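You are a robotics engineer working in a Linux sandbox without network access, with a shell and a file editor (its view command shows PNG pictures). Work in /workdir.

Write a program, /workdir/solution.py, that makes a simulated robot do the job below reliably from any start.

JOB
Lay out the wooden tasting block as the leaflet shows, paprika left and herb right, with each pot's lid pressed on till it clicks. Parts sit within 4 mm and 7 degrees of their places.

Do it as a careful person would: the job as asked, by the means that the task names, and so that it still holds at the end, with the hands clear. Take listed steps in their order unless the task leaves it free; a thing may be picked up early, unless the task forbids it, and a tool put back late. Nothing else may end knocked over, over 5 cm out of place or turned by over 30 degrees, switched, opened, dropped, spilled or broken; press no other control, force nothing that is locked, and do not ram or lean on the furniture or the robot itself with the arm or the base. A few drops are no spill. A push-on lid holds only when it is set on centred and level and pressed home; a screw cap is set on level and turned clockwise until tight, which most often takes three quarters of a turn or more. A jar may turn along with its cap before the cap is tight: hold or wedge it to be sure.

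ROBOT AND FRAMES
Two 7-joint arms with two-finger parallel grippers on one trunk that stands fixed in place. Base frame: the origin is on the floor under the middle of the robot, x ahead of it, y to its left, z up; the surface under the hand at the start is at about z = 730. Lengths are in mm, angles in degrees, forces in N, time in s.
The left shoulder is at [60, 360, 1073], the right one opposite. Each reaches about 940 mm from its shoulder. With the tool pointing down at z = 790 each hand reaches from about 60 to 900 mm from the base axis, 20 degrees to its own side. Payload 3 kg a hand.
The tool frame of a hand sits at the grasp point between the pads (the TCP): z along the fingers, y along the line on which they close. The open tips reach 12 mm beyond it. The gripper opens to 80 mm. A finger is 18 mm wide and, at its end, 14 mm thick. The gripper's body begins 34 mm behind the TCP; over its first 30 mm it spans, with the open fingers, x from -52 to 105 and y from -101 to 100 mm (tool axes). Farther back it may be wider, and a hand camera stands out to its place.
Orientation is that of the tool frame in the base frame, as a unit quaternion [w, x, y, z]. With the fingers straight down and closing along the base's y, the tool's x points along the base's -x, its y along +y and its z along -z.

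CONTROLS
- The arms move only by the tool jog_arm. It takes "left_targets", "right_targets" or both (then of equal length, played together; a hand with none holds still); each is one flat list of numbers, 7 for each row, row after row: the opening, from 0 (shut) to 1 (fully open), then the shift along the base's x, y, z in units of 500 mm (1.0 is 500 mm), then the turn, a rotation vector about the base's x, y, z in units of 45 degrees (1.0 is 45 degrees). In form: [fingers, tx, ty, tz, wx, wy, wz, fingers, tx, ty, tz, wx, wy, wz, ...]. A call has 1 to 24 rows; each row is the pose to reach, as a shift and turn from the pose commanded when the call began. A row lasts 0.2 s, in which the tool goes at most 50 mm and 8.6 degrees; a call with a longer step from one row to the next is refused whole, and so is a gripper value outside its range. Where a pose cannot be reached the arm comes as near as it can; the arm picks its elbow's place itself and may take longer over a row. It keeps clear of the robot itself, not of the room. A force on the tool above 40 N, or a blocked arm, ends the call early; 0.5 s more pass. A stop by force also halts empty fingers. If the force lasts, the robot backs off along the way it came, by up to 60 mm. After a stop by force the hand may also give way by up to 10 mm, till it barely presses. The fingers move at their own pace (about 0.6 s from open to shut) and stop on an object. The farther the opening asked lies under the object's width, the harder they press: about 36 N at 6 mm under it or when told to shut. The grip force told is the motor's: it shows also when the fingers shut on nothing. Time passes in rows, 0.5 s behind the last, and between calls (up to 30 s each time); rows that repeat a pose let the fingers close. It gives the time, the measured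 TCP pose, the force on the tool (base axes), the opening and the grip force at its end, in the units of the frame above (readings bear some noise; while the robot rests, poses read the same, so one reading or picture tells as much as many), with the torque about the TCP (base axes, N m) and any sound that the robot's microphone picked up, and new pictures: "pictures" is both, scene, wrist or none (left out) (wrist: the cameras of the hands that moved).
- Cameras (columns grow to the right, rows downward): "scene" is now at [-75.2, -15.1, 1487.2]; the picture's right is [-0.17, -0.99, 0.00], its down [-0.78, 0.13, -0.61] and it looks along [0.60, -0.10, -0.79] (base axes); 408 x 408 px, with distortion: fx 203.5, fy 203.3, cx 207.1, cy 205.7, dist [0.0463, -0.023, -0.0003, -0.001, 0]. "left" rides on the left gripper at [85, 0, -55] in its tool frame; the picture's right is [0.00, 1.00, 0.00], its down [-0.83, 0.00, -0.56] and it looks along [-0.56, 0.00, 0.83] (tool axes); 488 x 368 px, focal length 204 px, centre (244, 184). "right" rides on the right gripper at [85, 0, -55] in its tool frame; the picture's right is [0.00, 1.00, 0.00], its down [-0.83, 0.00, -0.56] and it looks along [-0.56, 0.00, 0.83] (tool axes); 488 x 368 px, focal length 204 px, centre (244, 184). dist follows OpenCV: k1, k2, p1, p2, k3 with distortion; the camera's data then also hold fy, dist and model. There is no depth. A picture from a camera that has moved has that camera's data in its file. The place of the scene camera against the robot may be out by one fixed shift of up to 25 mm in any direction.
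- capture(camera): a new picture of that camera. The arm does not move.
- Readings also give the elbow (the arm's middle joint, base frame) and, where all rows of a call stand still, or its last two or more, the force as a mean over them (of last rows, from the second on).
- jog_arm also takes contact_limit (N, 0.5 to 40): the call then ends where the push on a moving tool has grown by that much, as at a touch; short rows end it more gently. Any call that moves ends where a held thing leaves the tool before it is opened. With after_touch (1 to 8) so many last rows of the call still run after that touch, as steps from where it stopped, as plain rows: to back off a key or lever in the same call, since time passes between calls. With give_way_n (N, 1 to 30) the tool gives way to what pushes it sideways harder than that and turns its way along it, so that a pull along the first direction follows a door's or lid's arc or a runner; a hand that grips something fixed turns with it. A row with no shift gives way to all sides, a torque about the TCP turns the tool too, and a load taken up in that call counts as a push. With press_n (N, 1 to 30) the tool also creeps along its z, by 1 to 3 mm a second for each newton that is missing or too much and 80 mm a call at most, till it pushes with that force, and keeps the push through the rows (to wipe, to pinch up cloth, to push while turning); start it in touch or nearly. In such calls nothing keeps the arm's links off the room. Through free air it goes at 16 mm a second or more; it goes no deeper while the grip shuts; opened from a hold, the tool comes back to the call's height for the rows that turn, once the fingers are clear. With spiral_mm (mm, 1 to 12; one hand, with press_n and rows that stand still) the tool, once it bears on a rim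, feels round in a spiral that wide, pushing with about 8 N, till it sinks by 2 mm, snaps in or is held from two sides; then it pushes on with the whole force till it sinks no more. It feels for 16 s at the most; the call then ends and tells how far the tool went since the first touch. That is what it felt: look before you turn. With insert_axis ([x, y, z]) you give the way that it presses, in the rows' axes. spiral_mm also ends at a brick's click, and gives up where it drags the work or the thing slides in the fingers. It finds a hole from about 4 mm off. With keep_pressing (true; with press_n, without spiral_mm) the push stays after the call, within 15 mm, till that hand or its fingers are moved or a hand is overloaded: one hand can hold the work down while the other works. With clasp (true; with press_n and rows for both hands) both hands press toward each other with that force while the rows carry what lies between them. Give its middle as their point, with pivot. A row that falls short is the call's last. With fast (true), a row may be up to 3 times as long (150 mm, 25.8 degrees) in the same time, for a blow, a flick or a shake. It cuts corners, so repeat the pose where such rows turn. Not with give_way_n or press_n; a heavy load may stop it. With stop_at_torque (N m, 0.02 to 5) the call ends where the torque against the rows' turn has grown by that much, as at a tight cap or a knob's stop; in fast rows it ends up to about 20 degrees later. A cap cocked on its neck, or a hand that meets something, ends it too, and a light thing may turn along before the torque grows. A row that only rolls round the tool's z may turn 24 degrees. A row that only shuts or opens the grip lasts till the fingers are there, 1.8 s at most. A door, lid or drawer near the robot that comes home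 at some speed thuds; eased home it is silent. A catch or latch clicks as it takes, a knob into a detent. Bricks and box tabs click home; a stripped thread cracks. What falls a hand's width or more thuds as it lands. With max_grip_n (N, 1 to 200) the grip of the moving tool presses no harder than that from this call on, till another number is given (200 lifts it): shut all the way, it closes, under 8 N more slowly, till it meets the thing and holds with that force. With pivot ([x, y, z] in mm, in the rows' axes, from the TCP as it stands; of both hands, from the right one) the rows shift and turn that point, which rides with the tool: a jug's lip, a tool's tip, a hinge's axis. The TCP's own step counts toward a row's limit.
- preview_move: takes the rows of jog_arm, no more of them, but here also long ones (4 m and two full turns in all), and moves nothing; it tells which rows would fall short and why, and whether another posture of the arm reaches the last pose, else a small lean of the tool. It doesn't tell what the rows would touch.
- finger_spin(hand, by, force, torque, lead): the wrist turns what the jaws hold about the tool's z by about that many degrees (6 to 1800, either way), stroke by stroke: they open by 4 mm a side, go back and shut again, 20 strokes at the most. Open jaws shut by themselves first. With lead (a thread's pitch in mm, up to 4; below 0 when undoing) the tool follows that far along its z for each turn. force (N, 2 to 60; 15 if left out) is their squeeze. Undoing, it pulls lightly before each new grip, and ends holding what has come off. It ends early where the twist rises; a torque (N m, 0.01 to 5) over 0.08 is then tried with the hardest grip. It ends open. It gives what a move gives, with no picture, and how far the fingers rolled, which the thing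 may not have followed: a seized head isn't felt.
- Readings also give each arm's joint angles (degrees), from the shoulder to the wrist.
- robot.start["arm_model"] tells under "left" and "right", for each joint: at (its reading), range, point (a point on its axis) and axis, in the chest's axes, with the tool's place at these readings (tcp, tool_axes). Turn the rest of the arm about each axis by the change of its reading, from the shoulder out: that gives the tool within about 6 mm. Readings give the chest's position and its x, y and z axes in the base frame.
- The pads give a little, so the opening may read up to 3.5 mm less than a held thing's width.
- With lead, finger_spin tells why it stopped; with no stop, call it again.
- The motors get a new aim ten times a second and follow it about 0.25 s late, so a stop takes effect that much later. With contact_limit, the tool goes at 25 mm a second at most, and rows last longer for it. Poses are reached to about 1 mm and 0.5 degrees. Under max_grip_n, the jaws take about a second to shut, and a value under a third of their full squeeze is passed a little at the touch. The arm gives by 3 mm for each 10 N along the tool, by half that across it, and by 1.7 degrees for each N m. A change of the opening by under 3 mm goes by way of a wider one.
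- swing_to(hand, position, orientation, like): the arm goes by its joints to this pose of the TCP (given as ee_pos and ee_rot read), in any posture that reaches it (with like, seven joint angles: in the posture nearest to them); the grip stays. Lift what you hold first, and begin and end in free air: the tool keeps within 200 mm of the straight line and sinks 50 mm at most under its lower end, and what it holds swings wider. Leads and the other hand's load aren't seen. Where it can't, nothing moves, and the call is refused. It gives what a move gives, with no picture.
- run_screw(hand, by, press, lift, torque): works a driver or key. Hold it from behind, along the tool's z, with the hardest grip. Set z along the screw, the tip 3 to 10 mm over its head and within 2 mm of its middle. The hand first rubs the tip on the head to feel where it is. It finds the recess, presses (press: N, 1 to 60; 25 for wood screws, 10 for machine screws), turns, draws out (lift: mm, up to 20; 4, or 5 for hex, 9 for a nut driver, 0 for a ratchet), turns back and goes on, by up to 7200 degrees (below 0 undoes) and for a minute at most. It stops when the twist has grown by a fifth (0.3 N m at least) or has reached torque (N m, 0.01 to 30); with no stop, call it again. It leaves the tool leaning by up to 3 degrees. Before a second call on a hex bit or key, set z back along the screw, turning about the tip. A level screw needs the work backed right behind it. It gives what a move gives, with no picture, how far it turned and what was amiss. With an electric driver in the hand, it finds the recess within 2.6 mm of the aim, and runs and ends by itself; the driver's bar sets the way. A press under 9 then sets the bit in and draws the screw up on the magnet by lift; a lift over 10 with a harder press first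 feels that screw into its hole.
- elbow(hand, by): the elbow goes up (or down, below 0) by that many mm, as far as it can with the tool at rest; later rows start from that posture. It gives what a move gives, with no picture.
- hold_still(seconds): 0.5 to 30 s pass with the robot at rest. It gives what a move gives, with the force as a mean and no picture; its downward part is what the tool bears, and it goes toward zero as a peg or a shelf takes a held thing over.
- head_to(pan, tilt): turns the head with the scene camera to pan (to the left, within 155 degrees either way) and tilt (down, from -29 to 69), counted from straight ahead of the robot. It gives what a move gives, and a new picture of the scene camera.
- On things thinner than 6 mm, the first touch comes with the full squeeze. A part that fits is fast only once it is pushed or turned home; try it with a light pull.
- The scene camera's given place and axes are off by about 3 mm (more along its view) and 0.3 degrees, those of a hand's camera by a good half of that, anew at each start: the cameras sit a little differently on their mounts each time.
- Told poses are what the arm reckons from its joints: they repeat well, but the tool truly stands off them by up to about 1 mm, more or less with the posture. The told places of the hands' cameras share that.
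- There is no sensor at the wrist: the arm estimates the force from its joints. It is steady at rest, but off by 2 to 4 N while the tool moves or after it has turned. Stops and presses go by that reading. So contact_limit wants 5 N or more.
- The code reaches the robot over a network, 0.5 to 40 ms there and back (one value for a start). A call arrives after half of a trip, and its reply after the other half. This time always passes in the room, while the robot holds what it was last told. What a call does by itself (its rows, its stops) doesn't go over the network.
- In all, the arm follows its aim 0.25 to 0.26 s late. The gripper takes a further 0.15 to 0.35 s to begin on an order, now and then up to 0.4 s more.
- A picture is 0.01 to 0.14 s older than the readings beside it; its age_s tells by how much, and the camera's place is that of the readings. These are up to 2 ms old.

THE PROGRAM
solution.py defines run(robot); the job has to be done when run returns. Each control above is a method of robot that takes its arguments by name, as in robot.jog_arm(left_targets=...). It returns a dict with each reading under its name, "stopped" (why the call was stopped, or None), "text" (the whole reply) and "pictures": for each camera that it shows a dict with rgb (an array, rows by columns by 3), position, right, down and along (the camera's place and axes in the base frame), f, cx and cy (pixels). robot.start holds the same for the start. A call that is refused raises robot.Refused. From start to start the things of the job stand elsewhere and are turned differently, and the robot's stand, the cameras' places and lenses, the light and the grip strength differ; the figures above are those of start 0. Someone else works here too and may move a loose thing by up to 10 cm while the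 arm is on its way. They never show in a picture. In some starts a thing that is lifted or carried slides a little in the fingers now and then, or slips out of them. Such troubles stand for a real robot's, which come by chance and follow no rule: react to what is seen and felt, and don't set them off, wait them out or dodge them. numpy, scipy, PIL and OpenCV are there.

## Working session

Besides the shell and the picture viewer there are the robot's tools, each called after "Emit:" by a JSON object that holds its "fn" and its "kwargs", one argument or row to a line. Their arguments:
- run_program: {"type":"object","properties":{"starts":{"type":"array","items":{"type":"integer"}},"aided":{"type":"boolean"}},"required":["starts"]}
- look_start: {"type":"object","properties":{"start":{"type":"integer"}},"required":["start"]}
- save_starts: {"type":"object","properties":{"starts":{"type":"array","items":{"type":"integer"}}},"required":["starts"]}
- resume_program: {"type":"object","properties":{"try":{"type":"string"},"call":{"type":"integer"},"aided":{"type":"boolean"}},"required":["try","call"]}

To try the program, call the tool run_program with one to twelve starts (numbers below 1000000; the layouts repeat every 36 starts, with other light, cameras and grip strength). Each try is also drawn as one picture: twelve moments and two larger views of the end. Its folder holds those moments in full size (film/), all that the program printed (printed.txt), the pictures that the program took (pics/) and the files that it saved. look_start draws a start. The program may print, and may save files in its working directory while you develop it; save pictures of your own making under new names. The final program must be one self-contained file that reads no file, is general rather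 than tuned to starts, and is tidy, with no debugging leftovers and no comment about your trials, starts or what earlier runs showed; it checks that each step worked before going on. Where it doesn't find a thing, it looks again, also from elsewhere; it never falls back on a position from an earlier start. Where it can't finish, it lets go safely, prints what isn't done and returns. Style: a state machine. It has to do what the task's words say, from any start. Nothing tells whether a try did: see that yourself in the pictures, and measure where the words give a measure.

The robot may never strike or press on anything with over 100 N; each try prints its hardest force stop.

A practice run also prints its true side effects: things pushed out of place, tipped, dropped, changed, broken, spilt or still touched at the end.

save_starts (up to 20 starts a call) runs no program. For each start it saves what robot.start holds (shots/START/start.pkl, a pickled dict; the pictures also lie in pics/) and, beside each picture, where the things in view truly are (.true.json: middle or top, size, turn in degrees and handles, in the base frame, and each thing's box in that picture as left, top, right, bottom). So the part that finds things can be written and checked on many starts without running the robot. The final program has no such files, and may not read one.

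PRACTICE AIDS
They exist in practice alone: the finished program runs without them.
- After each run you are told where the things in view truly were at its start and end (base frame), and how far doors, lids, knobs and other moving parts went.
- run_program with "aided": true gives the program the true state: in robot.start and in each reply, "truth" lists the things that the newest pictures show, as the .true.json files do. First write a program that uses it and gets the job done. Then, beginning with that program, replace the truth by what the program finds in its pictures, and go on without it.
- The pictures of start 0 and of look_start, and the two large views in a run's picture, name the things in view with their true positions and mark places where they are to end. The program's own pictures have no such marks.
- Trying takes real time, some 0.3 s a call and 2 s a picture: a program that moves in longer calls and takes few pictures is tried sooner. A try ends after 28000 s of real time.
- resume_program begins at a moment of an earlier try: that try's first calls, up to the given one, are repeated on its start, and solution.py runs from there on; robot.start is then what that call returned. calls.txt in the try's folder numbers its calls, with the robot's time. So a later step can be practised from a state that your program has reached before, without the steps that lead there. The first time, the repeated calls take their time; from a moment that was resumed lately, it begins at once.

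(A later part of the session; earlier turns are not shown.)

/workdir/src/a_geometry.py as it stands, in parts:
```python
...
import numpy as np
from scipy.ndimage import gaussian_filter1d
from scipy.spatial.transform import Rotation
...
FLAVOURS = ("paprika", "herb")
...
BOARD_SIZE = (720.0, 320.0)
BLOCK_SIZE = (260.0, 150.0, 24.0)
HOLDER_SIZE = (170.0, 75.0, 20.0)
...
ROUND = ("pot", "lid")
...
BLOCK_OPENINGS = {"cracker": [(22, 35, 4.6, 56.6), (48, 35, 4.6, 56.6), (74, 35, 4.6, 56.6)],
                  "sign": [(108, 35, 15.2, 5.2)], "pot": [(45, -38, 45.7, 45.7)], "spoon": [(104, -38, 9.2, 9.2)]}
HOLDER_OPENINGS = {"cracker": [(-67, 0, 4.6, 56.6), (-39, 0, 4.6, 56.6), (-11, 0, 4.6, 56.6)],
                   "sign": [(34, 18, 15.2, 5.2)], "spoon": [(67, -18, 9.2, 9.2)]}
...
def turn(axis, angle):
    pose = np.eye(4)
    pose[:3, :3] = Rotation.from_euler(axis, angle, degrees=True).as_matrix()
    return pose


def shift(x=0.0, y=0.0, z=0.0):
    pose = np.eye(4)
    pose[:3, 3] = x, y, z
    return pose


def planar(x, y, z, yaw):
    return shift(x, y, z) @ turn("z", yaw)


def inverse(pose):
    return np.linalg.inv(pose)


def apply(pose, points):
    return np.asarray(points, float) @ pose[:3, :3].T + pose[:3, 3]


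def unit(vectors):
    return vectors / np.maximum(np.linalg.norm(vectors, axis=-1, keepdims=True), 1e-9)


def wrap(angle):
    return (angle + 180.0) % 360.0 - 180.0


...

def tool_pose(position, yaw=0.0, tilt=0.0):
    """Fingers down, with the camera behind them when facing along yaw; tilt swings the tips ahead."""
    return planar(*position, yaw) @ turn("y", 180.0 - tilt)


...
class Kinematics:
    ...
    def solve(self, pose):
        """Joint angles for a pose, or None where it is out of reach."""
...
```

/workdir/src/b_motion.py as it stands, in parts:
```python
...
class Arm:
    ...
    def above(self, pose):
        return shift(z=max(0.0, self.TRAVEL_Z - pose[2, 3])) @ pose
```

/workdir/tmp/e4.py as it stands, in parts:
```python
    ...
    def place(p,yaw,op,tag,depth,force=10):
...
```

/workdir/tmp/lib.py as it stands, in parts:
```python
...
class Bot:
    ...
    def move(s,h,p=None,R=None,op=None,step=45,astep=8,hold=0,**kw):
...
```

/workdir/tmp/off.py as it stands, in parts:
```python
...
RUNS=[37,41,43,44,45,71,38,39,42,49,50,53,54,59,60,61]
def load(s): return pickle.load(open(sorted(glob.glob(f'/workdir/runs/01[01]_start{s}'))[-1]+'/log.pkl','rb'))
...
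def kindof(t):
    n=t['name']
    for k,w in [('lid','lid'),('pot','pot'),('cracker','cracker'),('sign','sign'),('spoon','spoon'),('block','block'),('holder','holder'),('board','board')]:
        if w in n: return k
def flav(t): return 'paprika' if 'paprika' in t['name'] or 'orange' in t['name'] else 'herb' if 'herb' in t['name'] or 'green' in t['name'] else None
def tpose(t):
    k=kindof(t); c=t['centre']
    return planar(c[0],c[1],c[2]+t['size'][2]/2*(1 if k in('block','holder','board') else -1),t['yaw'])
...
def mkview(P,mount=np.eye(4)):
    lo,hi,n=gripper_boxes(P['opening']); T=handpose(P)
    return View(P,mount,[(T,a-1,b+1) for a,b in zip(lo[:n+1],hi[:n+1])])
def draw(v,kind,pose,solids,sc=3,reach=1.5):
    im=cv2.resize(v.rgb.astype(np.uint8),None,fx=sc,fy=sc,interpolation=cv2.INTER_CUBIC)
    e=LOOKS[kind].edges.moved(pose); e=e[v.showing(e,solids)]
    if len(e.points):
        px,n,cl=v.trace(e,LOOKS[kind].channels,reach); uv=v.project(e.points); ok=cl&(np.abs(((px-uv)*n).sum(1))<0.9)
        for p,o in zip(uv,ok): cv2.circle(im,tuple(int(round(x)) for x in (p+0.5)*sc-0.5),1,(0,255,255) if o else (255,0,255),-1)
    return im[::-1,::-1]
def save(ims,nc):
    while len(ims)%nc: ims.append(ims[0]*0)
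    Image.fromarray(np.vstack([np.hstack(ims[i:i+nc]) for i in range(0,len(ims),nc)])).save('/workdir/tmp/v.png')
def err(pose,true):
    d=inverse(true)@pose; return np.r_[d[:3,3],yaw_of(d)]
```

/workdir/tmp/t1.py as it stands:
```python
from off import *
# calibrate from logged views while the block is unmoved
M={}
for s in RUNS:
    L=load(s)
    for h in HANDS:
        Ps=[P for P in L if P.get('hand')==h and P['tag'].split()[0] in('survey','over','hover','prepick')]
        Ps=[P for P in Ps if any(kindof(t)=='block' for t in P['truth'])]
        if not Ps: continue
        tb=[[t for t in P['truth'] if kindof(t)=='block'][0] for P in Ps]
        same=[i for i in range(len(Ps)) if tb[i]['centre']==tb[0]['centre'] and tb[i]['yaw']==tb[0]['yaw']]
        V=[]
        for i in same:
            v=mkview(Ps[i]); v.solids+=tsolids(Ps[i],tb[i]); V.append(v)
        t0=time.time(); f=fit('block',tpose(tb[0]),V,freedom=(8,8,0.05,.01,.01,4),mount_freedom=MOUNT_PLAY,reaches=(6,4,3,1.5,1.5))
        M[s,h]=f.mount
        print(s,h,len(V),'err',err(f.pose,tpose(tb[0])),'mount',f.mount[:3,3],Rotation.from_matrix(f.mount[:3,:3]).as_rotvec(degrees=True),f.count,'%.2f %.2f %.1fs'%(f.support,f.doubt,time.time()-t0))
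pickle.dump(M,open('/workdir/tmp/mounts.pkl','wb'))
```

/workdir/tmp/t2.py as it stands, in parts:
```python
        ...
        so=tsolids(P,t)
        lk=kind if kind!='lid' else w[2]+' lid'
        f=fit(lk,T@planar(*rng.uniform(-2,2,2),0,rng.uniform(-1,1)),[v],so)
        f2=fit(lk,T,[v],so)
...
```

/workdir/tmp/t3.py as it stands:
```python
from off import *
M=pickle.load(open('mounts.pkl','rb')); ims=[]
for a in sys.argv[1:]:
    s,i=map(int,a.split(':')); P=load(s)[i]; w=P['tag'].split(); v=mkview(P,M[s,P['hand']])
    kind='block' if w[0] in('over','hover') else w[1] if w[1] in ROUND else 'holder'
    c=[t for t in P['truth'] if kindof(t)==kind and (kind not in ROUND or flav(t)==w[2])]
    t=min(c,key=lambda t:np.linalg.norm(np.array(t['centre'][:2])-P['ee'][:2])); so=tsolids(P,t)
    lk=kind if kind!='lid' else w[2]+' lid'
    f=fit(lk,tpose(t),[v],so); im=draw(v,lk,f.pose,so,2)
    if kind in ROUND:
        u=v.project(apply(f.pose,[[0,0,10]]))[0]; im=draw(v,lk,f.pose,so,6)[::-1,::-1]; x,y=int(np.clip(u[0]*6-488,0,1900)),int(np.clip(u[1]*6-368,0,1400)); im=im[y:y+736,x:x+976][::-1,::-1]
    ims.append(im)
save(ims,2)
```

View /workdir/tmp/v.png

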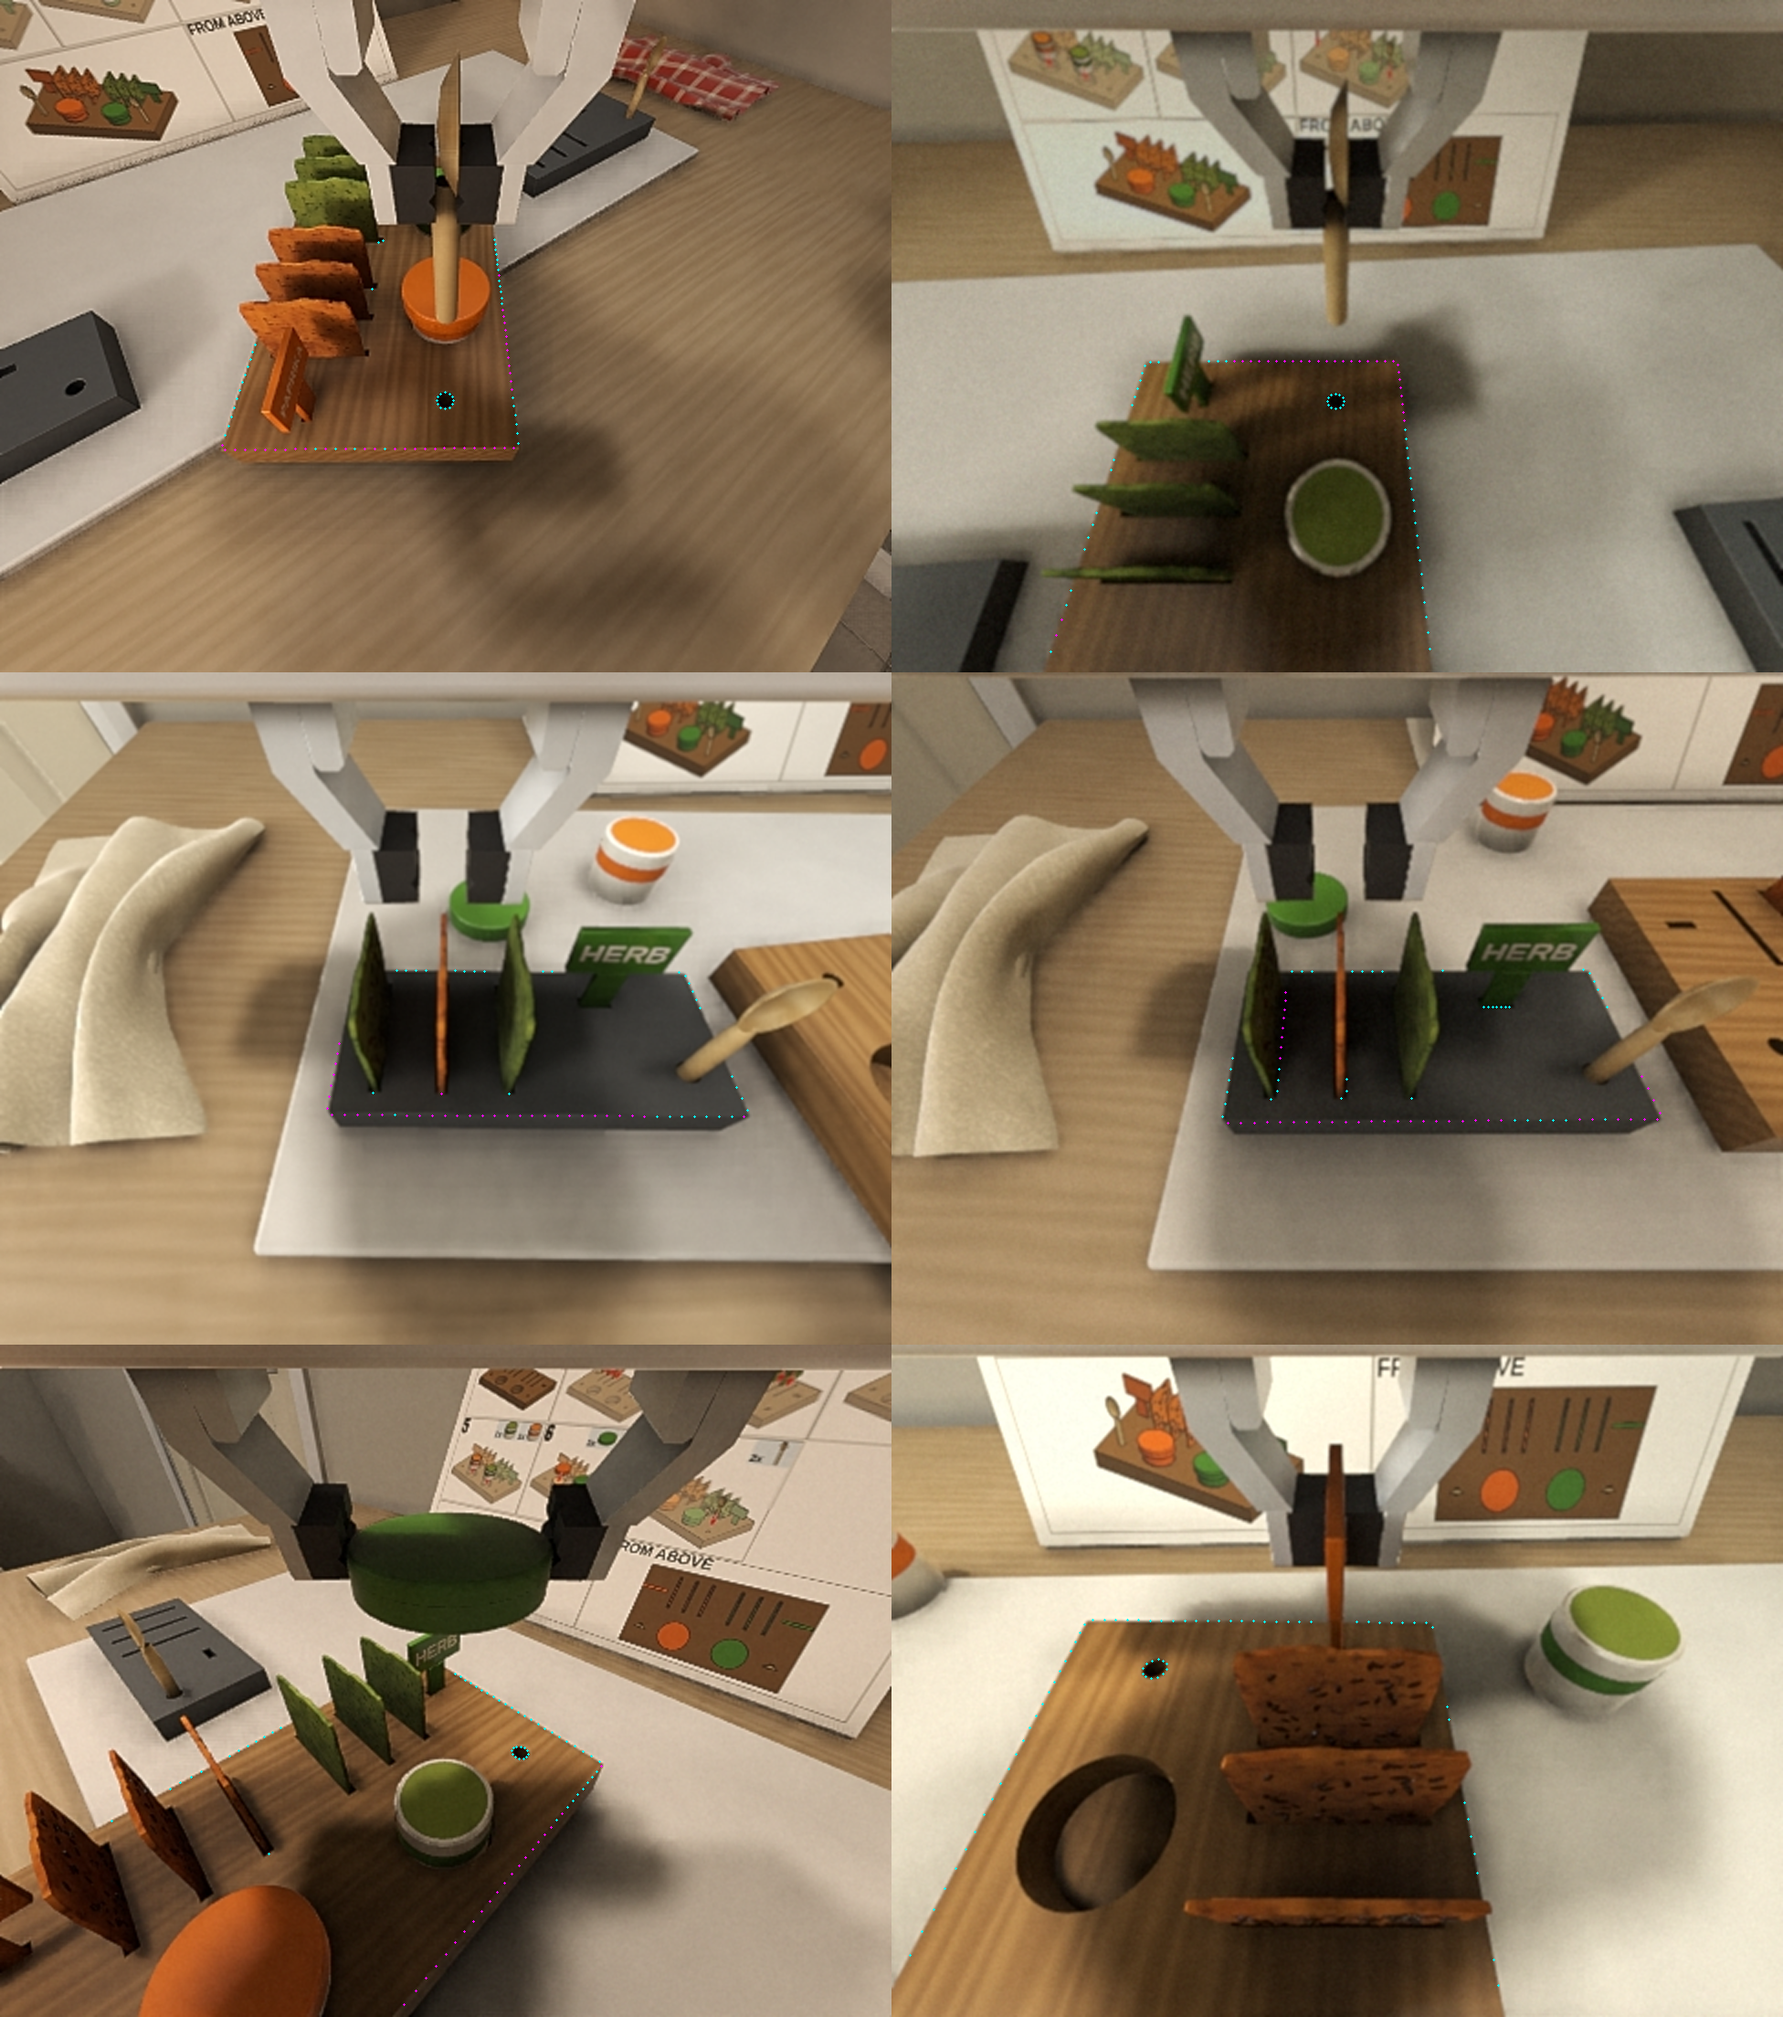

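```bash
cd /workdir && cat > src/d_vision.py <<'E'
from a_geometry import *

UP = np.array([0, 0, 1.0])
GREY, BLUE, NOT_WOOD = np.full(3, 1 / 3), np.array([0, 0, 1.0]), np.array([-0.3, 0, 1.0])
NOT_FLAVOUR = {"paprika": np.array([-0.9, 1.0, 0]), "herb": np.array([1.0, -1.0, 0])}


@dataclass
class Edges:
    """Points on a thing's edges, in its frame. Each has the directions along and across the edge, the normal of
    a face that must be turned to the camera for it to show, and a mix of colours that rises across it."""
    points: np.ndarray
    along: np.ndarray
    across: np.ndarray
    facing: np.ndarray
    mix: np.ndarray

    def __post_init__(self):
        for name, values in vars(self).items():
            setattr(self, name, np.broadcast_to(values, self.points.shape))

    def __add__(self, other):
        return Edges(*map(np.vstack, zip(vars(self).values(), vars(other).values())))

    def __getitem__(self, chosen):
        return Edges(*(values[chosen] for values in vars(self).values()))

    def moved(self, pose):
        directions = (values @ pose[:3, :3].T for values in (self.along, self.across, self.facing))
        return Edges(apply(pose, self.points), *directions, self.mix)


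def circle(x, y, z, diameter, mix=GREY):
    angles = np.linspace(0, 2 * np.pi, int(np.clip(1.1 * diameter, 16, 44)), endpoint=False)
    outward = np.c_[np.cos(angles), np.sin(angles), np.zeros_like(angles)]
    return Edges(outward * diameter / 2 + [x, y, z], np.cross(UP, outward), outward, UP, mix)


def rectangle(x, y, width, length, spacing, mix=GREY):
    points, outward = [], []
    for normal, depth, breadth in ((np.array([1.0, 0, 0]), width, length), (np.array([0, 1.0, 0]), length, width)):
        count = int((breadth - 3) / spacing) + 1
        for side in (normal, -normal):
            for offset in (np.arange(count) - (count - 1) / 2) * spacing:
                points.append(np.array([x, y, 0]) + side * depth / 2 + np.cross(UP, side) * offset)
                outward.append(side)
    return Edges(np.array(points), np.cross(UP, outward), np.array(outward), UP, mix)


@dataclass
class Looks:
    """How a thing shows: the edges on its top that give it away, more that help to measure it, and the
    turn after which its top looks the same."""
    top: Edges
    edges: Edges
    symmetry: float


def slab_looks(size, openings, mix, symmetry):
    """Dark openings, and an outline that stands out from the ground or is lighter than the wall below it."""
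    outline = rectangle(0, 0, *size[:2], 5, mix)
    holes = [circle(x, y, 0, width) if width == length else rectangle(x, y, width, length, 5 if length > 20 else 2)
             for x, y, width, length in openings]
    sides = replace(outline, facing=-outline.across) + replace(outline, facing=outline.across - 0.1 * UP, mix=-GREY)
    return Looks(sum(holes, outline), sum(holes, sides), symmetry)


def pot_looks():
    """The dip inside its white rim, and the coloured band round the wall."""
    dip, upper, lower = circle(0, 0, 38, 39.5, BLUE), circle(0, 0, 28, 43.6, BLUE), circle(0, 0, 18, 43.6, BLUE)
    band = replace(upper, across=UP, facing=upper.across) + replace(lower, across=-UP, facing=lower.across)
    return Looks(dip, dip + band, 0)


def lid_looks(mix):
    """The top edge where the wall is turned away, and the foot where the wall shows."""
    top, foot = circle(0, 0, 11.5, 50, mix), circle(0, 0, 0, 51, mix)
    return Looks(top, replace(top, facing=-top.across) + replace(foot, facing=foot.across), 0)


LOOKS = {
    ("board", None): Looks(*[rectangle(0, 0, *BOARD_SIZE, 12, -NOT_WOOD)] * 2, 180),
    ("block", None): slab_looks(BLOCK_SIZE, [(side * x, *rest) for kind in ("cracker", "sign", "spoon")
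                                             for x, *rest in BLOCK_OPENINGS[kind] for side in (-1, 1)], NOT_WOOD, 360),
    ("holder", None): slab_looks(HOLDER_SIZE, sum(HOLDER_OPENINGS.values(), []), GREY, 360),
    **{("pot", flavour): pot_looks() for flavour in FLAVOURS},
    **{("lid", flavour): lid_looks(NOT_FLAVOUR[flavour]) for flavour in FLAVOURS},
}


def nudge(values):
    """A shift and a turn, given as six numbers, as a pose."""
    pose = shift(*values[:3])
    pose[:3, :3] = Rotation.from_rotvec(values[3:6], degrees=True).as_matrix()
    return pose


class View:
    """A picture of a hand camera. A solid is a box that hides things: its pose, low corner and high corner."""

    def __init__(self, picture, mount, solids):
        self.rgb = picture["rgb"].astype(np.float32)
        self.focal, self.centre = picture["f"], np.array([picture["cx"], picture["cy"]]) - 0.5
        axes = Rotation.from_matrix(np.c_[picture["right"], picture["down"], picture["along"]])
        self.pose = nudge(np.r_[picture["position"], axes.as_rotvec(degrees=True)]) @ mount
        self.solids = solids

    @property
    def eye(self):
        return self.pose[:3, 3]

    def remounted(self, mount):
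        view = copy(self)
        view.pose = self.pose @ mount
        return view

    def project(self, points):
        local = (points - self.eye) @ self.pose[:3, :3]
        return local[..., :2] / np.maximum(local[..., 2:], 1e-3) * self.focal + self.centre

    def sample(self, pixels):
        """The colours at a grid of pixel positions."""
        return cv2.remap(self.rgb, pixels.astype(np.float32), None, cv2.INTER_CUBIC, borderMode=cv2.BORDER_REPLICATE)

    def sees(self, points, solids=()):
        pixels = self.project(points)
        seen = ((pixels > 4) & (pixels < np.array(self.rgb.shape[1::-1]) - 5)).all(1)
        for pose, low, high in [*self.solids, *solids]:
            eye = apply(inverse(pose), self.eye)
            rays = (points[seen] - self.eye) @ pose[:3, :3] + 1e-9
            a, b = (low - eye) / rays, (high - eye) / rays
            enters, leaves = np.minimum(a, b).max(1), np.maximum(a, b).min(1)
            seen[seen] = (enters > leaves) | (enters > 1) | (leaves < 0)
        return seen

    def showing(self, edges, solids):
        return ((edges.facing * unit(self.eye - edges.points)).sum(1) > 0.03) & self.sees(edges.points, solids)

    def trace(self, edges, reach):
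        """Look across each edge point, in quarters of a pixel out to reach: where it lies, the direction across,
        and how clearly the colours step up at each place (1 is just clear)."""
        pixels = self.project(edges.points)
        along = unit(self.project(edges.points + 0.1 * edges.along) - pixels)
        normals = along[:, ::-1] * [1, -1]
        normals *= np.sign(((self.project(edges.points + 0.1 * edges.across) - pixels) * normals).sum(1))[:, None]
        lines = pixels[:, None] + np.arange(-reach - 4, reach + 4.1, 0.25)[:, None] * normals[:, None]
        colours = sum(self.sample(lines + side * along[:, None]) for side in (-1, 0, 1)) / 3
        profiles = (colours * edges.mix[:, None]).sum(2)
        steps = gaussian_filter1d(profiles, 2.5, order=1) - 0.7 * gaussian_filter1d(profiles, 7, order=1)
        level = gaussian_filter1d(colours.mean(2), 12)
        return pixels, normals, (4 * steps / (0.8 + 0.02 * level))[:, 16:-16]


@dataclass
class Fit:
    """A thing's pose as the pictures show it. Of the edge points that should show, so many (count) and such
    a share (support) were found; doubt is the uncertainty of its place."""
    pose: np.ndarray
    mount: np.ndarray
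    count: int = 0
    support: float = 0.0
    doubt: float = np.inf


class Sighting:
    """The edges of a thing that some views should show, traced in their pictures."""

    def __init__(self, looks, pose, views, solids, reach):
        self.pose, self.views = pose, views
        edges = looks.edges.moved(pose)
        showing = [view.showing(edges, solids) for view in views]
        self.points = [looks.edges.points[chosen] for chosen in showing]
        traces = [view.trace(edges[chosen], reach) for view, chosen in zip(views, showing) if chosen.any()]
        nothing = np.zeros((0, 2)), np.zeros((0, 2)), np.zeros((0, int(8 * reach) + 1))
        self.pixels, self.normals, self.steps = map(np.vstack, zip(nothing, *traces))

    def slopes(self, count):
        """How far each point goes across its edge as the thing (six numbers) and the camera (six more) move."""
        columns = []
        for step in np.eye(12)[:count] * 1e-3:
            pixels = np.vstack([view.remounted(nudge(step[6:])).project(apply(self.pose @ nudge(step), points))
                                for view, points in zip(self.views, self.points)])
            columns.append(((pixels - self.pixels) * self.normals).sum(1) / 1e-3)
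        return np.stack(columns, 1)

    def peaks(self):
        """For each point, how far away the clearest step lies, and whether it is clear."""
        rows, places = np.arange(len(self.steps)), self.steps[:, 1:-1].argmax(1) + 1
        before, peak, after = (self.steps[rows, places + step] for step in (-1, 0, 1))
        places = places + 0.5 * np.clip((before - after) / (before - 2 * peak + after - 1e-9), -1, 1)
        return (places - self.steps.shape[1] // 2) / 4, peak >= np.maximum(np.maximum(before, after), 1)


def align(looks, pose, views, solids):
    """Of all poses within some millimetres and degrees, the one at which most edges are met."""
    sighting = Sighting(looks, pose, views, solids, 16)
    shifts, yaws = np.linspace(-9, 9, 25), np.linspace(-3, 3, 13) if looks.symmetry else [0.0]
    moves = np.stack(np.meshgrid(shifts, shifts, 0, 0, 0, yaws), -1).reshape(-1, 6).astype(np.float32)
    scores = -0.05 * (moves[:, :2] ** 2).sum(1) - 0.3 * moves[:, 5] ** 2
    for slopes, steps in zip(sighting.slopes(6).astype(np.float32), sighting.steps):
        worth = np.r_[0, np.tanh(maximum_filter1d(steps, 3).clip(0) / 2), 0]
        scores += worth.take((moves @ slopes * 4 + len(worth) / 2).astype(int), mode="clip")
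    return pose @ nudge(moves[scores.argmax()])


ON_LEVEL = (6.0, 6.0, 0.3, 0.01, 0.01, 3.0)
MOUNT_PLAY = (1.5, 1.5, 3.0, 0.25, 0.25, 0.25)


def fit(looks, pose, views, solids=(), freedom=ON_LEVEL, reaches=(2, 1.5, 1.5)):
    """Move a pose until the thing's edges lie on those in the views. The freedom tells how far it is likely
    to be off; six more numbers let the camera move on its mount as well."""
    spread, start = np.array(freedom), align(looks, pose, views, solids)
    values = np.zeros(12)
    for reach in reaches:
        sighting = Sighting(looks, start @ nudge(values), [view.remounted(nudge(values[6:])) for view in views],
                            solids, reach)
        (misses, clear), slopes = sighting.peaks(), sighting.slopes(len(spread))
        if not clear.any():
            return Fit(pose, np.eye(4))
        for width in reach * np.array([1, 0.7, 0.5, 0.4, 0.4]):
            weights = clear / (1 + (misses / width) ** 2) ** 2
            information = slopes.T @ (slopes * weights[:, None]) + np.diag(spread ** -2.0)
            step = np.linalg.solve(information, slopes.T @ (weights * misses) - values[:len(spread)] / spread ** 2)
            values[:len(spread)] += step
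            misses = misses - slopes @ step
    count = int((clear & (np.abs(misses) < 0.8)).sum())
    doubt = np.sqrt(np.linalg.eigvalsh(np.linalg.inv(information)[:2, :2]).max())
    return Fit(start @ nudge(values), nudge(values[6:]), count, count / len(clear), doubt)


def search(looks, views, foot, area, count):
    """The likeliest poses of a thing at the height foot, within an area (low and high corner), from above."""
    top = looks.top
    cell = max(2.5, np.linalg.norm(top.points[:, :2], axis=1).max() / 45)
    radius = int(np.linalg.norm(top.points[:, :2], axis=1).max() / cell) + 2
    xs, ys = (np.arange(low - radius * cell, high + radius * cell, cell) for low, high in zip(*area))
    grid = np.stack(np.meshgrid(xs, ys, foot + top.points[0, 2], indexing="ij"), -1)[:, :, 0]
    rises, seen_by = np.zeros((2, len(xs), len(ys)), np.float32), 0
    for view in views:
        seen = view.sees(grid.reshape(-1, 3)).reshape(grid.shape[:2])
        seen = cv2.erode(seen.astype(np.uint8), np.ones((3, 3), np.uint8))
        colours = cv2.GaussianBlur(view.sample(view.project(grid)), (0, 0), 0.8)
        rise = np.array(np.gradient(colours @ top.mix[0])) / (10 + colours.mean(2))
        rises += seen * rise / (np.linalg.norm(rise, axis=0) + 0.05)
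        seen_by = seen_by + seen
    rises /= np.maximum(seen_by, 1) ** 0.75
    best, best_yaw = np.full(grid.shape[:2], -np.inf), np.zeros(grid.shape[:2])
    for yaw in np.arange(0, looks.symmetry or 1, 2.5):
        edges, kernels = top.moved(turn("z", yaw)), np.zeros((2, 2 * radius + 1, 2 * radius + 1), np.float32)
        rows, columns = np.round(edges.points[:, :2] / cell).astype(int).T + radius
        np.add.at(kernels, (slice(None), rows, columns), edges.across[:, :2].T)
        scores = sum(cv2.filter2D(*pair, borderType=cv2.BORDER_CONSTANT) for pair in zip(rises, (-1, -1), kernels))
        best, best_yaw = np.maximum(best, scores), np.where(scores > best, yaw, best_yaw)
    peaks = np.argwhere(best == maximum_filter(best, 9))
    peaks = peaks[((peaks >= radius) & (peaks < np.array(best.shape) - radius)).all(1)]
    peaks = peaks[np.argsort(-best[tuple(peaks.T)])[:count]]
    return [planar(xs[i], ys[j], foot, best_yaw[i, j]) for i, j in peaks]
E
sed -i 's/^from scipy.ndimage import gaussian_filter1d/from scipy.ndimage import gaussian_filter1d, maximum_filter, maximum_filter1d/' src/a_geometry.py
cd tmp && python3 - <<'E'
s=open('off.py').read()
a=s.index('def draw'); b=s.index('def save')
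s=s[:a]+'''def draw(v,looks,pose,solids,sc=3,reach=1.5,im=None):
    im=cv2.resize(v.rgb.astype(np.uint8),None,fx=sc,fy=sc,interpolation=cv2.INTER_CUBIC) if im is None else np.ascontiguousarray(im[::-1,::-1])
    S=Sighting(looks,pose,[v],solids,reach); m,c=S.peaks()
    for p,o in zip(S.pixels,c&(np.abs(m)<0.8)): cv2.circle(im,tuple(int(round(x)) for x in (p+0.5)*sc-0.5),1,(0,255,255) if o else (255,0,255),-1)
    return im[::-1,::-1]
'''+s[b:]
open('off.py','w').write(s)
s=open('t1.py').read().replace("fit('block',","fit(LOOKS['block',None],").replace("freedom=(8,8,0.05,.01,.01,4),mount_freedom=MOUNT_PLAY","freedom=(8,8,0.05,.01,.01,4)+MOUNT_PLAY"); open('t1.py','w').write(s)
for f in('t2.py','t3.py'):
    s=open(f).read().replace("lk=kind if kind!='lid' else w[2]+' lid'","lk=LOOKS[kind,w[2] if kind in ROUND else None]").replace("rng.uniform(-2,2,2),0,rng.uniform(-1,1)","rng.uniform(-5,5,2),0,rng.uniform(-2,2)"); open(f,'w').write(s)
E
python3 t1.py | awk '{print $1,$2,$(NF-2),$NF}' | tr '\n' ';'; echo; time python3 t2.py
```

```text
37 left 0.92 0.6s;37 right 0.91 1.1s;41 left 0.94 0.4s;41 right 0.80 0.9s;43 left 0.94 0.5s;43 right 0.80 0.9s;44 left 0.76 0.3s;44 right 0.93 1.1s;45 left 0.93 0.4s;45 right 0.93 1.1s;71 left 0.89 0.5s;71 right 0.90 0.9s;38 left 0.88 0.4s;38 right 0.97 1.4s;39 left 1.00 0.4s;39 right 0.92 1.7s;42 left 0.91 0.7s;42 right 0.86 1.5s;49 left 0.95 0.6s;49 right 0.94 0.8s;50 left 0.90 0.6s;50 right 0.95 1.4s;53 left 0.95 0.4s;53 right 0.93 1.7s;54 left 0.91 0.4s;54 right 0.90 0.5s;59 left 0.92 0.3s;59 right 0.93 0.8s;60 left 0.99 0.2s;60 right 0.88 1.3s;61 left 0.91 0.2s;61 right 0.85 1.3s;
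('prepick', 'cracker', 'holder') 96 mean [-0.07 -0.44 -0.15  0.13] sd [0.8  1.13 0.07 0.28] cnt [37. 49. 79.] sup [0.52 0.68 0.87] doubt [0.21 0.3  0.39]
('over', 'cracker', 'block') 95 mean [ 0.09 -0.02 -0.04 -0.1 ] sd [0.76 0.83 0.13 0.31] cnt [ 90.  133.8 228. ] sup [0.69 0.84 0.94] doubt [0.13 0.17 0.4 ]
('hover', 'cracker', 'block') 95 mean [ 0.08 -0.03  0.02 -0.1 ] sd [0.76 0.78 0.11 0.3 ] cnt [ 58.   77.8 157. ] sup [0.76 0.84 0.96] doubt [0.15 0.29 0.38]
('prepick', 'sign', 'holder') 32 mean [-0.16 -0.   -0.13 -0.09] sd [0.89 0.63 0.09 0.2 ] cnt [84.  85.1 92. ] sup [0.62 0.69 0.92] doubt [0.18 0.2  0.21]
('over', 'sign', 'block') 32 mean [-0.01  0.04 -0.08 -0.1 ] sd [0.79 0.75 0.09 0.3 ] cnt [ 89.  100.1 124.5] sup [0.66 0.8  0.91] doubt [0.24 0.27 0.32]
('hover', 'sign', 'block') 32 mean [ 0.1  -0.02 -0.04 -0.12] sd [0.67 0.72 0.1  0.3 ] cnt [52.  74.2 82.5] sup [0.7  0.76 0.88] doubt [0.24 0.27 0.45]
('prepick', 'pot', 'pot') 32 mean [ 0.24  0.21 -0.13 -0.1 ] sd [0.68 0.98 0.04 1.16] cnt [52.  60.1 72. ] sup [0.74 0.78 0.92] doubt [0.23 0.29 0.31]
('over', 'pot', 'block') 30 mean [ 0.23  0.1  -0.06 -0.07] sd [0.77 0.96 0.13 0.31] cnt [104.  110.8 128.5] sup [0.73 0.83 0.93] doubt [0.16 0.2  0.22]
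('hover', 'pot', 'block') 30 mean [ 0.35  0.07  0.03 -0.1 ] sd [0.78 0.93 0.14 0.35] cnt [27. 32. 56.] sup [0.61 0.76 0.9 ] doubt [0.32 0.49 0.57]
('prepick', 'lid', 'lid') 32 mean [ 0.38 -0.02  0.02 -0.11] sd [0.73 0.87 0.08 1.23] cnt [12.  28.3 40. ] sup [0.29 0.74 0.95] doubt [0.27 0.33 0.61]
('over', 'lid', 'block') 29 mean [ 0.24 -0.03 -0.05  0.  ] sd [0.74 0.87 0.11 0.29] cnt [ 61.  102.6 123. ] sup [0.69 0.79 0.9 ] doubt [0.18 0.23 0.51]
('hover', 'lid', 'block') 29 mean [ 0.31  0.09  0.02 -0.04] sd [0.72 1.03 0.1  0.25] cnt [19.  25.8 51. ] sup [0.47 0.63 0.83] doubt [0.39 0.68 2.12]
('prepick', 'spoon', 'holder') 32 mean [-0.18  0.04 -0.13 -0.09] sd [0.93 0.61 0.12 0.25] cnt [ 69.   83.3 100.5] sup [0.81 0.84 0.95] doubt [0.19 0.26 0.32]
('over', 'spoon', 'block') 32 mean [-0.03  0.09 -0.06 -0.03] sd [1.32 0.8  0.09 0.3 ] cnt [62. 65. 73.] sup [0.66 0.76 0.86] doubt [0.3  0.37 0.41]
('hover', 'spoon', 'block') 32 mean [ 0.1   0.02 -0.05 -0.08] sd [0.71 0.83 0.07 0.32] cnt [31.  39.1 47. ] sup [0.53 0.71 0.85] doubt [0.36 0.43 0.55]
37 13 prepick cracker paprika [-1.23 -4.59 -0.15 -0.14] 52 0.62 0.22 0.0
37 65 over spoon paprika [-6.34  0.39  0.11 -0.29] 72 0.66 0.29 5.6
41 3 prepick cracker paprika [ 1.48  0.13 -0.18  0.29] 52 0.78 0.24 3.3
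43 8 prepick cracker paprika [-1.01 -1.52 -0.03 -0.12] 70 0.65 0.27 0.7
43 46 hover pot paprika [ 1.05 -0.77 -0.02 -0.19] 32 0.76 0.57 1.1
44 68 prepick spoon herb [-0.9   0.88 -0.08  0.07] 83 0.81 0.14 0.8
45 3 prepick cracker paprika [-0.44 -4.05 -0.14  0.15] 55 0.68 0.19 0.0
45 53 prepick lid paprika [ 1.67 -0.56  0.01  0.83] 12 0.29 0.36 0.1
71 56 hover lid paprika [0.64 3.14 0.01 0.04] 19 0.47 2.12 3.2
38 45 prepick pot paprika [ 0.47 -2.61 -0.17  0.58] 80 0.99 0.3 0.0
38 47 over pot paprika [ 2.67 -1.42 -0.08  0.04] 104 0.73 0.18 0.0
42 3 prepick cracker paprika [-0.77 -3.57 -0.23  0.03] 57 0.7 0.21 0.0
42 32 over cracker herb [ 0.23 -2.75 -0.09 -0.52] 108 0.84 0.15 0.0
42 65 hover lid herb [ 0.53 -0.99  0.09 -0.44] 99 0.8 0.16 1.0
49 19 prepick cracker herb [-0.89 -0.29 -0.14  0.56] 81 0.85 0.2 0.6
53 75 hover spoon herb [ 0.17 -0.01 -0.08 -0.05] 31 0.53 0.55 0.1
54 64 hover lid paprika [0.24 1.41 0.06 0.15] 26 0.76 0.42 1.8
60 39 prepick sign herb [ 0.66  0.23 -0.08 -0.04] 89 0.62 0.13 0.8
61 3 prepick cracker paprika [ 0.57 -4.62 -0.21 -0.33] 54 0.66 0.23 3.7
61 14 prepick cracker paprika [-0.05 -4.55 -0.13 -0.46] 42 0.52 0.35 0.0
61 65 prepick lid herb [-0.01 -0.09 -0.    0.64] 14 0.33 0.46 0.1
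real	0m35.119s
user	0m35.080s
sys	0m0.232s
```

```bash
cd /workdir/tmp && python3 - <<'E'
s=open('../src/d_vision.py').read()
s=s.replace("0.7 * gaussian_filter1d(profiles, 7, order=1)","0.7 * gaussian_filter1d(profiles, 7, order=1).clip(0)")
s=s.replace("np.tanh(maximum_filter1d(steps, 3).clip(0) / 2)","np.log(maximum_filter1d(steps, 3).clip(0.7, 8) / 0.7)")
open('../src/d_vision.py','w').write(s)
E
python3 t1.py >/dev/null; python3 t2.py
```

```text
('prepick', 'cracker', 'holder') 96 mean [-0.07 -0.24 -0.15  0.14] sd [0.8  0.69 0.07 0.25] cnt [37. 46. 79.] sup [0.59 0.72 0.85] doubt [0.21 0.29 0.4 ]
('over', 'cracker', 'block') 95 mean [ 0.08 -0.02 -0.04 -0.1 ] sd [0.75 0.83 0.13 0.31] cnt [ 90.  133.4 228. ] sup [0.69 0.84 0.94] doubt [0.13 0.17 0.4 ]
('hover', 'cracker', 'block') 95 mean [ 0.08 -0.03  0.02 -0.1 ] sd [0.76 0.78 0.11 0.3 ] cnt [ 58.   77.8 157. ] sup [0.76 0.84 0.96] doubt [0.15 0.29 0.38]
('prepick', 'sign', 'holder') 32 mean [-0.16 -0.01 -0.13 -0.09] sd [0.89 0.63 0.09 0.2 ] cnt [85.  85.1 91.5] sup [0.62 0.69 0.92] doubt [0.18 0.2  0.21]
('over', 'sign', 'block') 32 mean [ 0.05  0.04 -0.08 -0.1 ] sd [0.7  0.75 0.09 0.3 ] cnt [ 89.  101.3 124.5] sup [0.72 0.8  0.91] doubt [0.24 0.27 0.35]
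('hover', 'sign', 'block') 32 mean [ 0.11 -0.02 -0.04 -0.12] sd [0.67 0.72 0.1  0.3 ] cnt [52.  74.2 82.5] sup [0.7  0.76 0.88] doubt [0.24 0.28 0.45]
('prepick', 'pot', 'pot') 32 mean [ 0.24  0.21 -0.13 -0.1 ] sd [0.68 0.97 0.04 1.16] cnt [50.  60.1 72. ] sup [0.77 0.78 0.92] doubt [0.23 0.29 0.31]
('over', 'pot', 'block') 30 mean [ 0.23  0.1  -0.06 -0.07] sd [0.76 0.97 0.13 0.31] cnt [105.  110.7 128.5] sup [0.74 0.83 0.93] doubt [0.16 0.2  0.22]
('hover', 'pot', 'block') 30 mean [ 0.35  0.07  0.04 -0.1 ] sd [0.78 0.92 0.14 0.35] cnt [26. 32. 55.] sup [0.6  0.76 0.9 ] doubt [0.32 0.49 0.57]
('prepick', 'lid', 'lid') 32 mean [ 0.38 -0.01  0.02 -0.11] sd [0.73 0.86 0.08 1.23] cnt [12.  28.3 40. ] sup [0.29 0.74 0.95] doubt [0.27 0.33 0.6 ]
('over', 'lid', 'block') 29 mean [ 0.24 -0.03 -0.05  0.01] sd [0.74 0.86 0.11 0.29] cnt [ 61.  100.8 123. ] sup [0.69 0.75 0.9 ] doubt [0.18 0.23 0.51]
('hover', 'lid', 'block') 29 mean [ 0.34  0.08  0.02 -0.07] sd [0.77 0.97 0.1  0.31] cnt [10.  25.8 47. ] sup [0.26 0.61 0.82] doubt [0.39 0.64 0.91]
('prepick', 'spoon', 'holder') 32 mean [-0.18  0.04 -0.13 -0.09] sd [0.93 0.61 0.12 0.25] cnt [ 69.   83.2 100. ] sup [0.81 0.83 0.95] doubt [0.19 0.26 0.31]
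('over', 'spoon', 'block') 32 mean [-0.03  0.09 -0.06 -0.03] sd [1.32 0.81 0.09 0.3 ] cnt [62.  65.  72.5] sup [0.64 0.76 0.85] doubt [0.3  0.37 0.41]
('hover', 'spoon', 'block') 32 mean [ 0.11  0.04 -0.05 -0.09] sd [0.71 0.83 0.07 0.33] cnt [30.  40.  46.5] sup [0.51 0.71 0.84] doubt [0.36 0.45 0.79]
37 65 over spoon paprika [-6.34  0.39  0.11 -0.28] 70 0.64 0.29 0.0
43 46 hover pot paprika [ 1.08 -0.77 -0.02 -0.19] 32 0.76 0.57 1.2
44 68 prepick spoon herb [-0.9   0.88 -0.08  0.06] 83 0.81 0.14 0.8
45 53 prepick lid paprika [ 1.67 -0.55  0.01  0.83] 12 0.29 0.36 0.1
71 56 hover lid paprika [ 1.67  2.64 -0.   -1.  ] 10 0.26 0.64 2.9
38 45 prepick pot paprika [ 0.39 -2.56 -0.18  0.58] 79 0.98 0.3 0.0
38 47 over pot paprika [ 2.62 -1.45 -0.08  0.06] 105 0.74 0.18 0.0
42 32 over cracker herb [ 0.23 -2.75 -0.09 -0.52] 108 0.84 0.15 0.0
42 59 hover lid paprika [-0.26 -1.27  0.01 -0.25] 26 1.0 0.44 0.6
49 77 hover spoon herb [ 0.84  0.93  0.04 -0.68] 42 0.69 0.52 0.8
53 75 hover spoon herb [ 0.43  0.36 -0.03 -0.33] 30 0.51 0.79 0.0
54 64 hover lid paprika [0.24 1.4  0.06 0.14] 26 0.76 0.42 0.6
60 39 prepick sign herb [ 0.67  0.21 -0.11 -0.02] 88 0.62 0.13 0.9
61 65 prepick lid herb [ 0.   -0.07 -0.    0.64] 14 0.33 0.46 0.1
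```

```bash
cd /workdir/tmp && cat > t4.py <<'E'
from off import *
M=pickle.load(open('mounts.pkl','rb')); cal=len(sys.argv)>1
AREA=((400,-620),(1000,350))
for s in RUNS:
    L=load(s); V=[mkview(P,M[s,P['hand']] if cal else np.eye(4)) for P in L[:3]]
    T=list({(t['name'],tuple(t['centre'])):t for P in L[:3] for t in P['truth']}.values())
    out=[]; t0=time.time()
    for (kind,fl),looks in LOOKS.items():
        foot={'board':740,'block':764,'holder':760}.get(kind,740)
        C=search(looks,V,foot,AREA,5 if kind in('holder','pot','lid') else 2)
        F=[fit(looks,c,V,reaches=(3,2,1.5)) for c in C]
        tr=[tpose(t) for t in T if kindof(t)==kind and (kind!='lid' or flav(t)==fl)]
        if kind=='pot' and fl=='herb': continue
        o=[]
        for f in F:
            e=min((err(f.pose,t) for t in tr),key=lambda e:np.hypot(*e[:2]))
            good=np.hypot(*e[:2])<8
            o.append(('*' if good else '')+'%.0f'%(100*f.support)+('' if not good or kind in ROUND or abs(wrap(e[3]))<3 else '(%.0f)'%e[3]))
        out.append(kind[:3]+' '+','.join(o))
    print(s,' | '.join(out),'%.1fs'%(time.time()-t0))
E
python3 t4.py; python3 t4.py 1
```

```text
37 boa *64(180),45 | blo *76,54 | hol *57,*48,28,28,32 | pot *89,*56,25,24,29 | lid *93,19,31,15,37 | lid 58,19,20,24,21 7.0s
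41 boa *73(-180),45 | blo *77,51 | hol *49,*44,36,40,40 | pot *54,47,22,23,25 | lid *64,20,18,38,35 | lid *60,18,18,16,18 9.0s
43 boa *61(-180),45 | blo *74,44 | hol *59,*75,40,36,50 | pot *65,*65,33,27,41 | lid *71,30,40,48,35 | lid *48,19,16,13,20 6.8s
44 boa *62(180),48 | blo *72,44 | hol *50,32,*53,27,32 | pot *67,*59,22,31,28 | lid *96,18,23,25,15 | lid *56,23,26,14,21 7.8s
45 boa *75(180),58 | blo *82,49 | hol *60,*30(-180),32,23,33 | pot *78,*80,24,17,24 | lid *36,31,40,33,37 | lid *70,18,17,52,23 8.5s
71 boa *71(180),46 | blo *74,42 | hol *78,*64,49,47,45 | pot *79,*79,28,29,36 | lid *81,37,36,40,31 | lid *70,23,9,21,14 8.5s
38 boa *82(180),58 | blo *72,28 | hol *58,*52,29,37,30 | pot 48,32,39,30,*59 | lid *62,18,36,15,30 | lid *51,15,18,24,16 7.3s
39 boa *78(179),57 | blo *92,66 | hol *73,*69,48,46,43 | pot *89,*85,20,29,37 | lid *100,38,28,24,21 | lid *73,18,23,11,19 9.4s
42 boa *58(180),48 | blo *55,42 | hol *48,27,*37(180),30,30 | pot *58,*75,32,31,38 | lid *84,23,28,23,18 | lid 43,14,11,15,8 6.4s
49 boa *40(180),31 | blo *67,48 | hol *58,*47(180),35,30,41 | pot *60,*59,33,30,28 | lid *80,35,35,37,31 | lid *53,19,11,15,17 6.5s
50 boa *70(-180),52 | blo *97,61 | hol *58,*57,42,37,42 | pot *91,*85,28,37,26 | lid *93,19,15,36,36 | lid *68,22,17,26,18 6.2s
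53 boa *94(180),70 | blo *97,53 | hol *70,*53,32,34,29 | pot *86,*85,23,19,29 | lid *88,35,13,38,13 | lid *56,21,21,30,22 6.2s
54 boa *69(180),46 | blo *72,41 | hol *52,*38(180),27,28,23 | pot *66,31,25,33,31 | lid *84,30,22,44,44 | lid *54,20,20,20,14 5.9s
59 boa *74(180),54 | blo *78,50 | hol *67,*67,43,38,43 | pot *81,*81,27,30,29 | lid *92,34,31,27,23 | lid *69,21,24,29,15 6.1s
60 boa *45(-180),32 | blo *62,47 | hol *60,31,33,*33(-180),*44 | pot *74,*70,26,30,31 | lid *73,25,13,25,26 | lid *79,23,9,21,25 6.2s
61 boa *81(180),59 | blo *81,55 | hol *72,*54(180),48,42,37 | pot *75,*61,22,23,35 | lid *83,36,38,37,38 | lid *40,23,14,5,12 6.1s
37 boa *77(180),53 | blo *90,65 | hol *65,*47,35,39,39 | pot *87,*98,20,41,19 | lid *94,18,19,38,35 | lid *94,19,19,23,16 6.5s
41 boa *88(-180),57 | blo *89,63 | hol *58,38,*36(180),43,34 | pot *77,*83,46,21,28 | lid *61,19,18,36,26 | lid *64,12,19,18,17 7.1s
43 boa *71(-180),56 | blo *85,46 | hol *68,*77,50,46,38 | pot *62,*68,31,26,27 | lid *73,45,29,43,25 | lid *57,18,16,23,7 6.0s
44 boa *68(-180),56 | blo *91,54 | hol *45,27,*47,27,29 | pot *75,*87,26,26,31 | lid *96,13,14,25,16 | lid *62,23,24,27,12 7.0s
45 boa *80(-180),58 | blo *89,49 | hol *62,*30(-180),27,22,26 | pot *78,*73,18,24,24 | lid *44,37,33,33,37 | lid *64,19,18,50,7 7.4s
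71 boa *87(180),56 | blo *94,61 | hol *83,*68,49,53,36 | pot *81,*80,30,36,29 | lid *84,38,35,36,44 | lid *62,22,10,16,17 7.7s
38 boa *78(180),58 | blo *90,48 | hol *58,*47,30,37,21 | pot *71,51,*64,32,41 | lid *67,18,36,18,33 | lid *55,15,19,14,18 7.9s
39 boa *84(180),59 | blo *94,66 | hol *74,*70,47,48,43 | pot *95,*90,23,33,36 | lid *100,31,28,25,28 | lid *79,18,23,13,17 7.8s
42 boa *75(-180),59 | blo *91,63 | hol *52,35,38,*37(-180),31 | pot *93,*88,36,28,37 | lid *90,19,13,22,35 | lid *56,20,21,8,14 7.3s
49 boa *74(-180),52 | blo *91,66 | hol *76,*57(-180),45,42,44 | pot *79,*82,28,32,29 | lid *95,23,35,33,36 | lid *70,17,19,12,16 8.7s
50 boa *85(-180),57 | blo *98,61 | hol *63,*57,39,41,40 | pot *87,*96,28,37,30 | lid *92,20,36,16,40 | lid *79,21,17,24,18 7.2s
53 boa *89(180),65 | blo *91,50 | hol *69,*53,33,29,30 | pot *89,*89,28,22,21 | lid *90,33,14,35,17 | lid *60,23,21,30,12 6.3s
54 boa *87(180),59 | blo *90,55 | hol *71,*37(180),*47,38,27 | pot *87,*76,29,25,28 | lid *87,35,43,40,40 | lid *58,23,19,15,14 6.5s
59 boa *83(180),59 | blo *94,61 | hol *71,*66,36,42,38 | pot *80,*91,30,26,30 | lid *100,36,33,21,23 | lid *70,20,19,21,27 7.3s
60 boa *79(-180),61 | blo *91,64 | hol *57,36,36,*39(-180),30 | pot *78,*93,27,26,31 | lid *96,15,32,27,26 | lid *63,20,21,14,22 8.1s
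61 boa *80(180),55 | blo *82,56 | hol *64,*53(180),41,43,39 | pot *77,*72,30,20,28 | lid *81,38,37,38,37 | lid *36,18,13,15,6 6.8s
```

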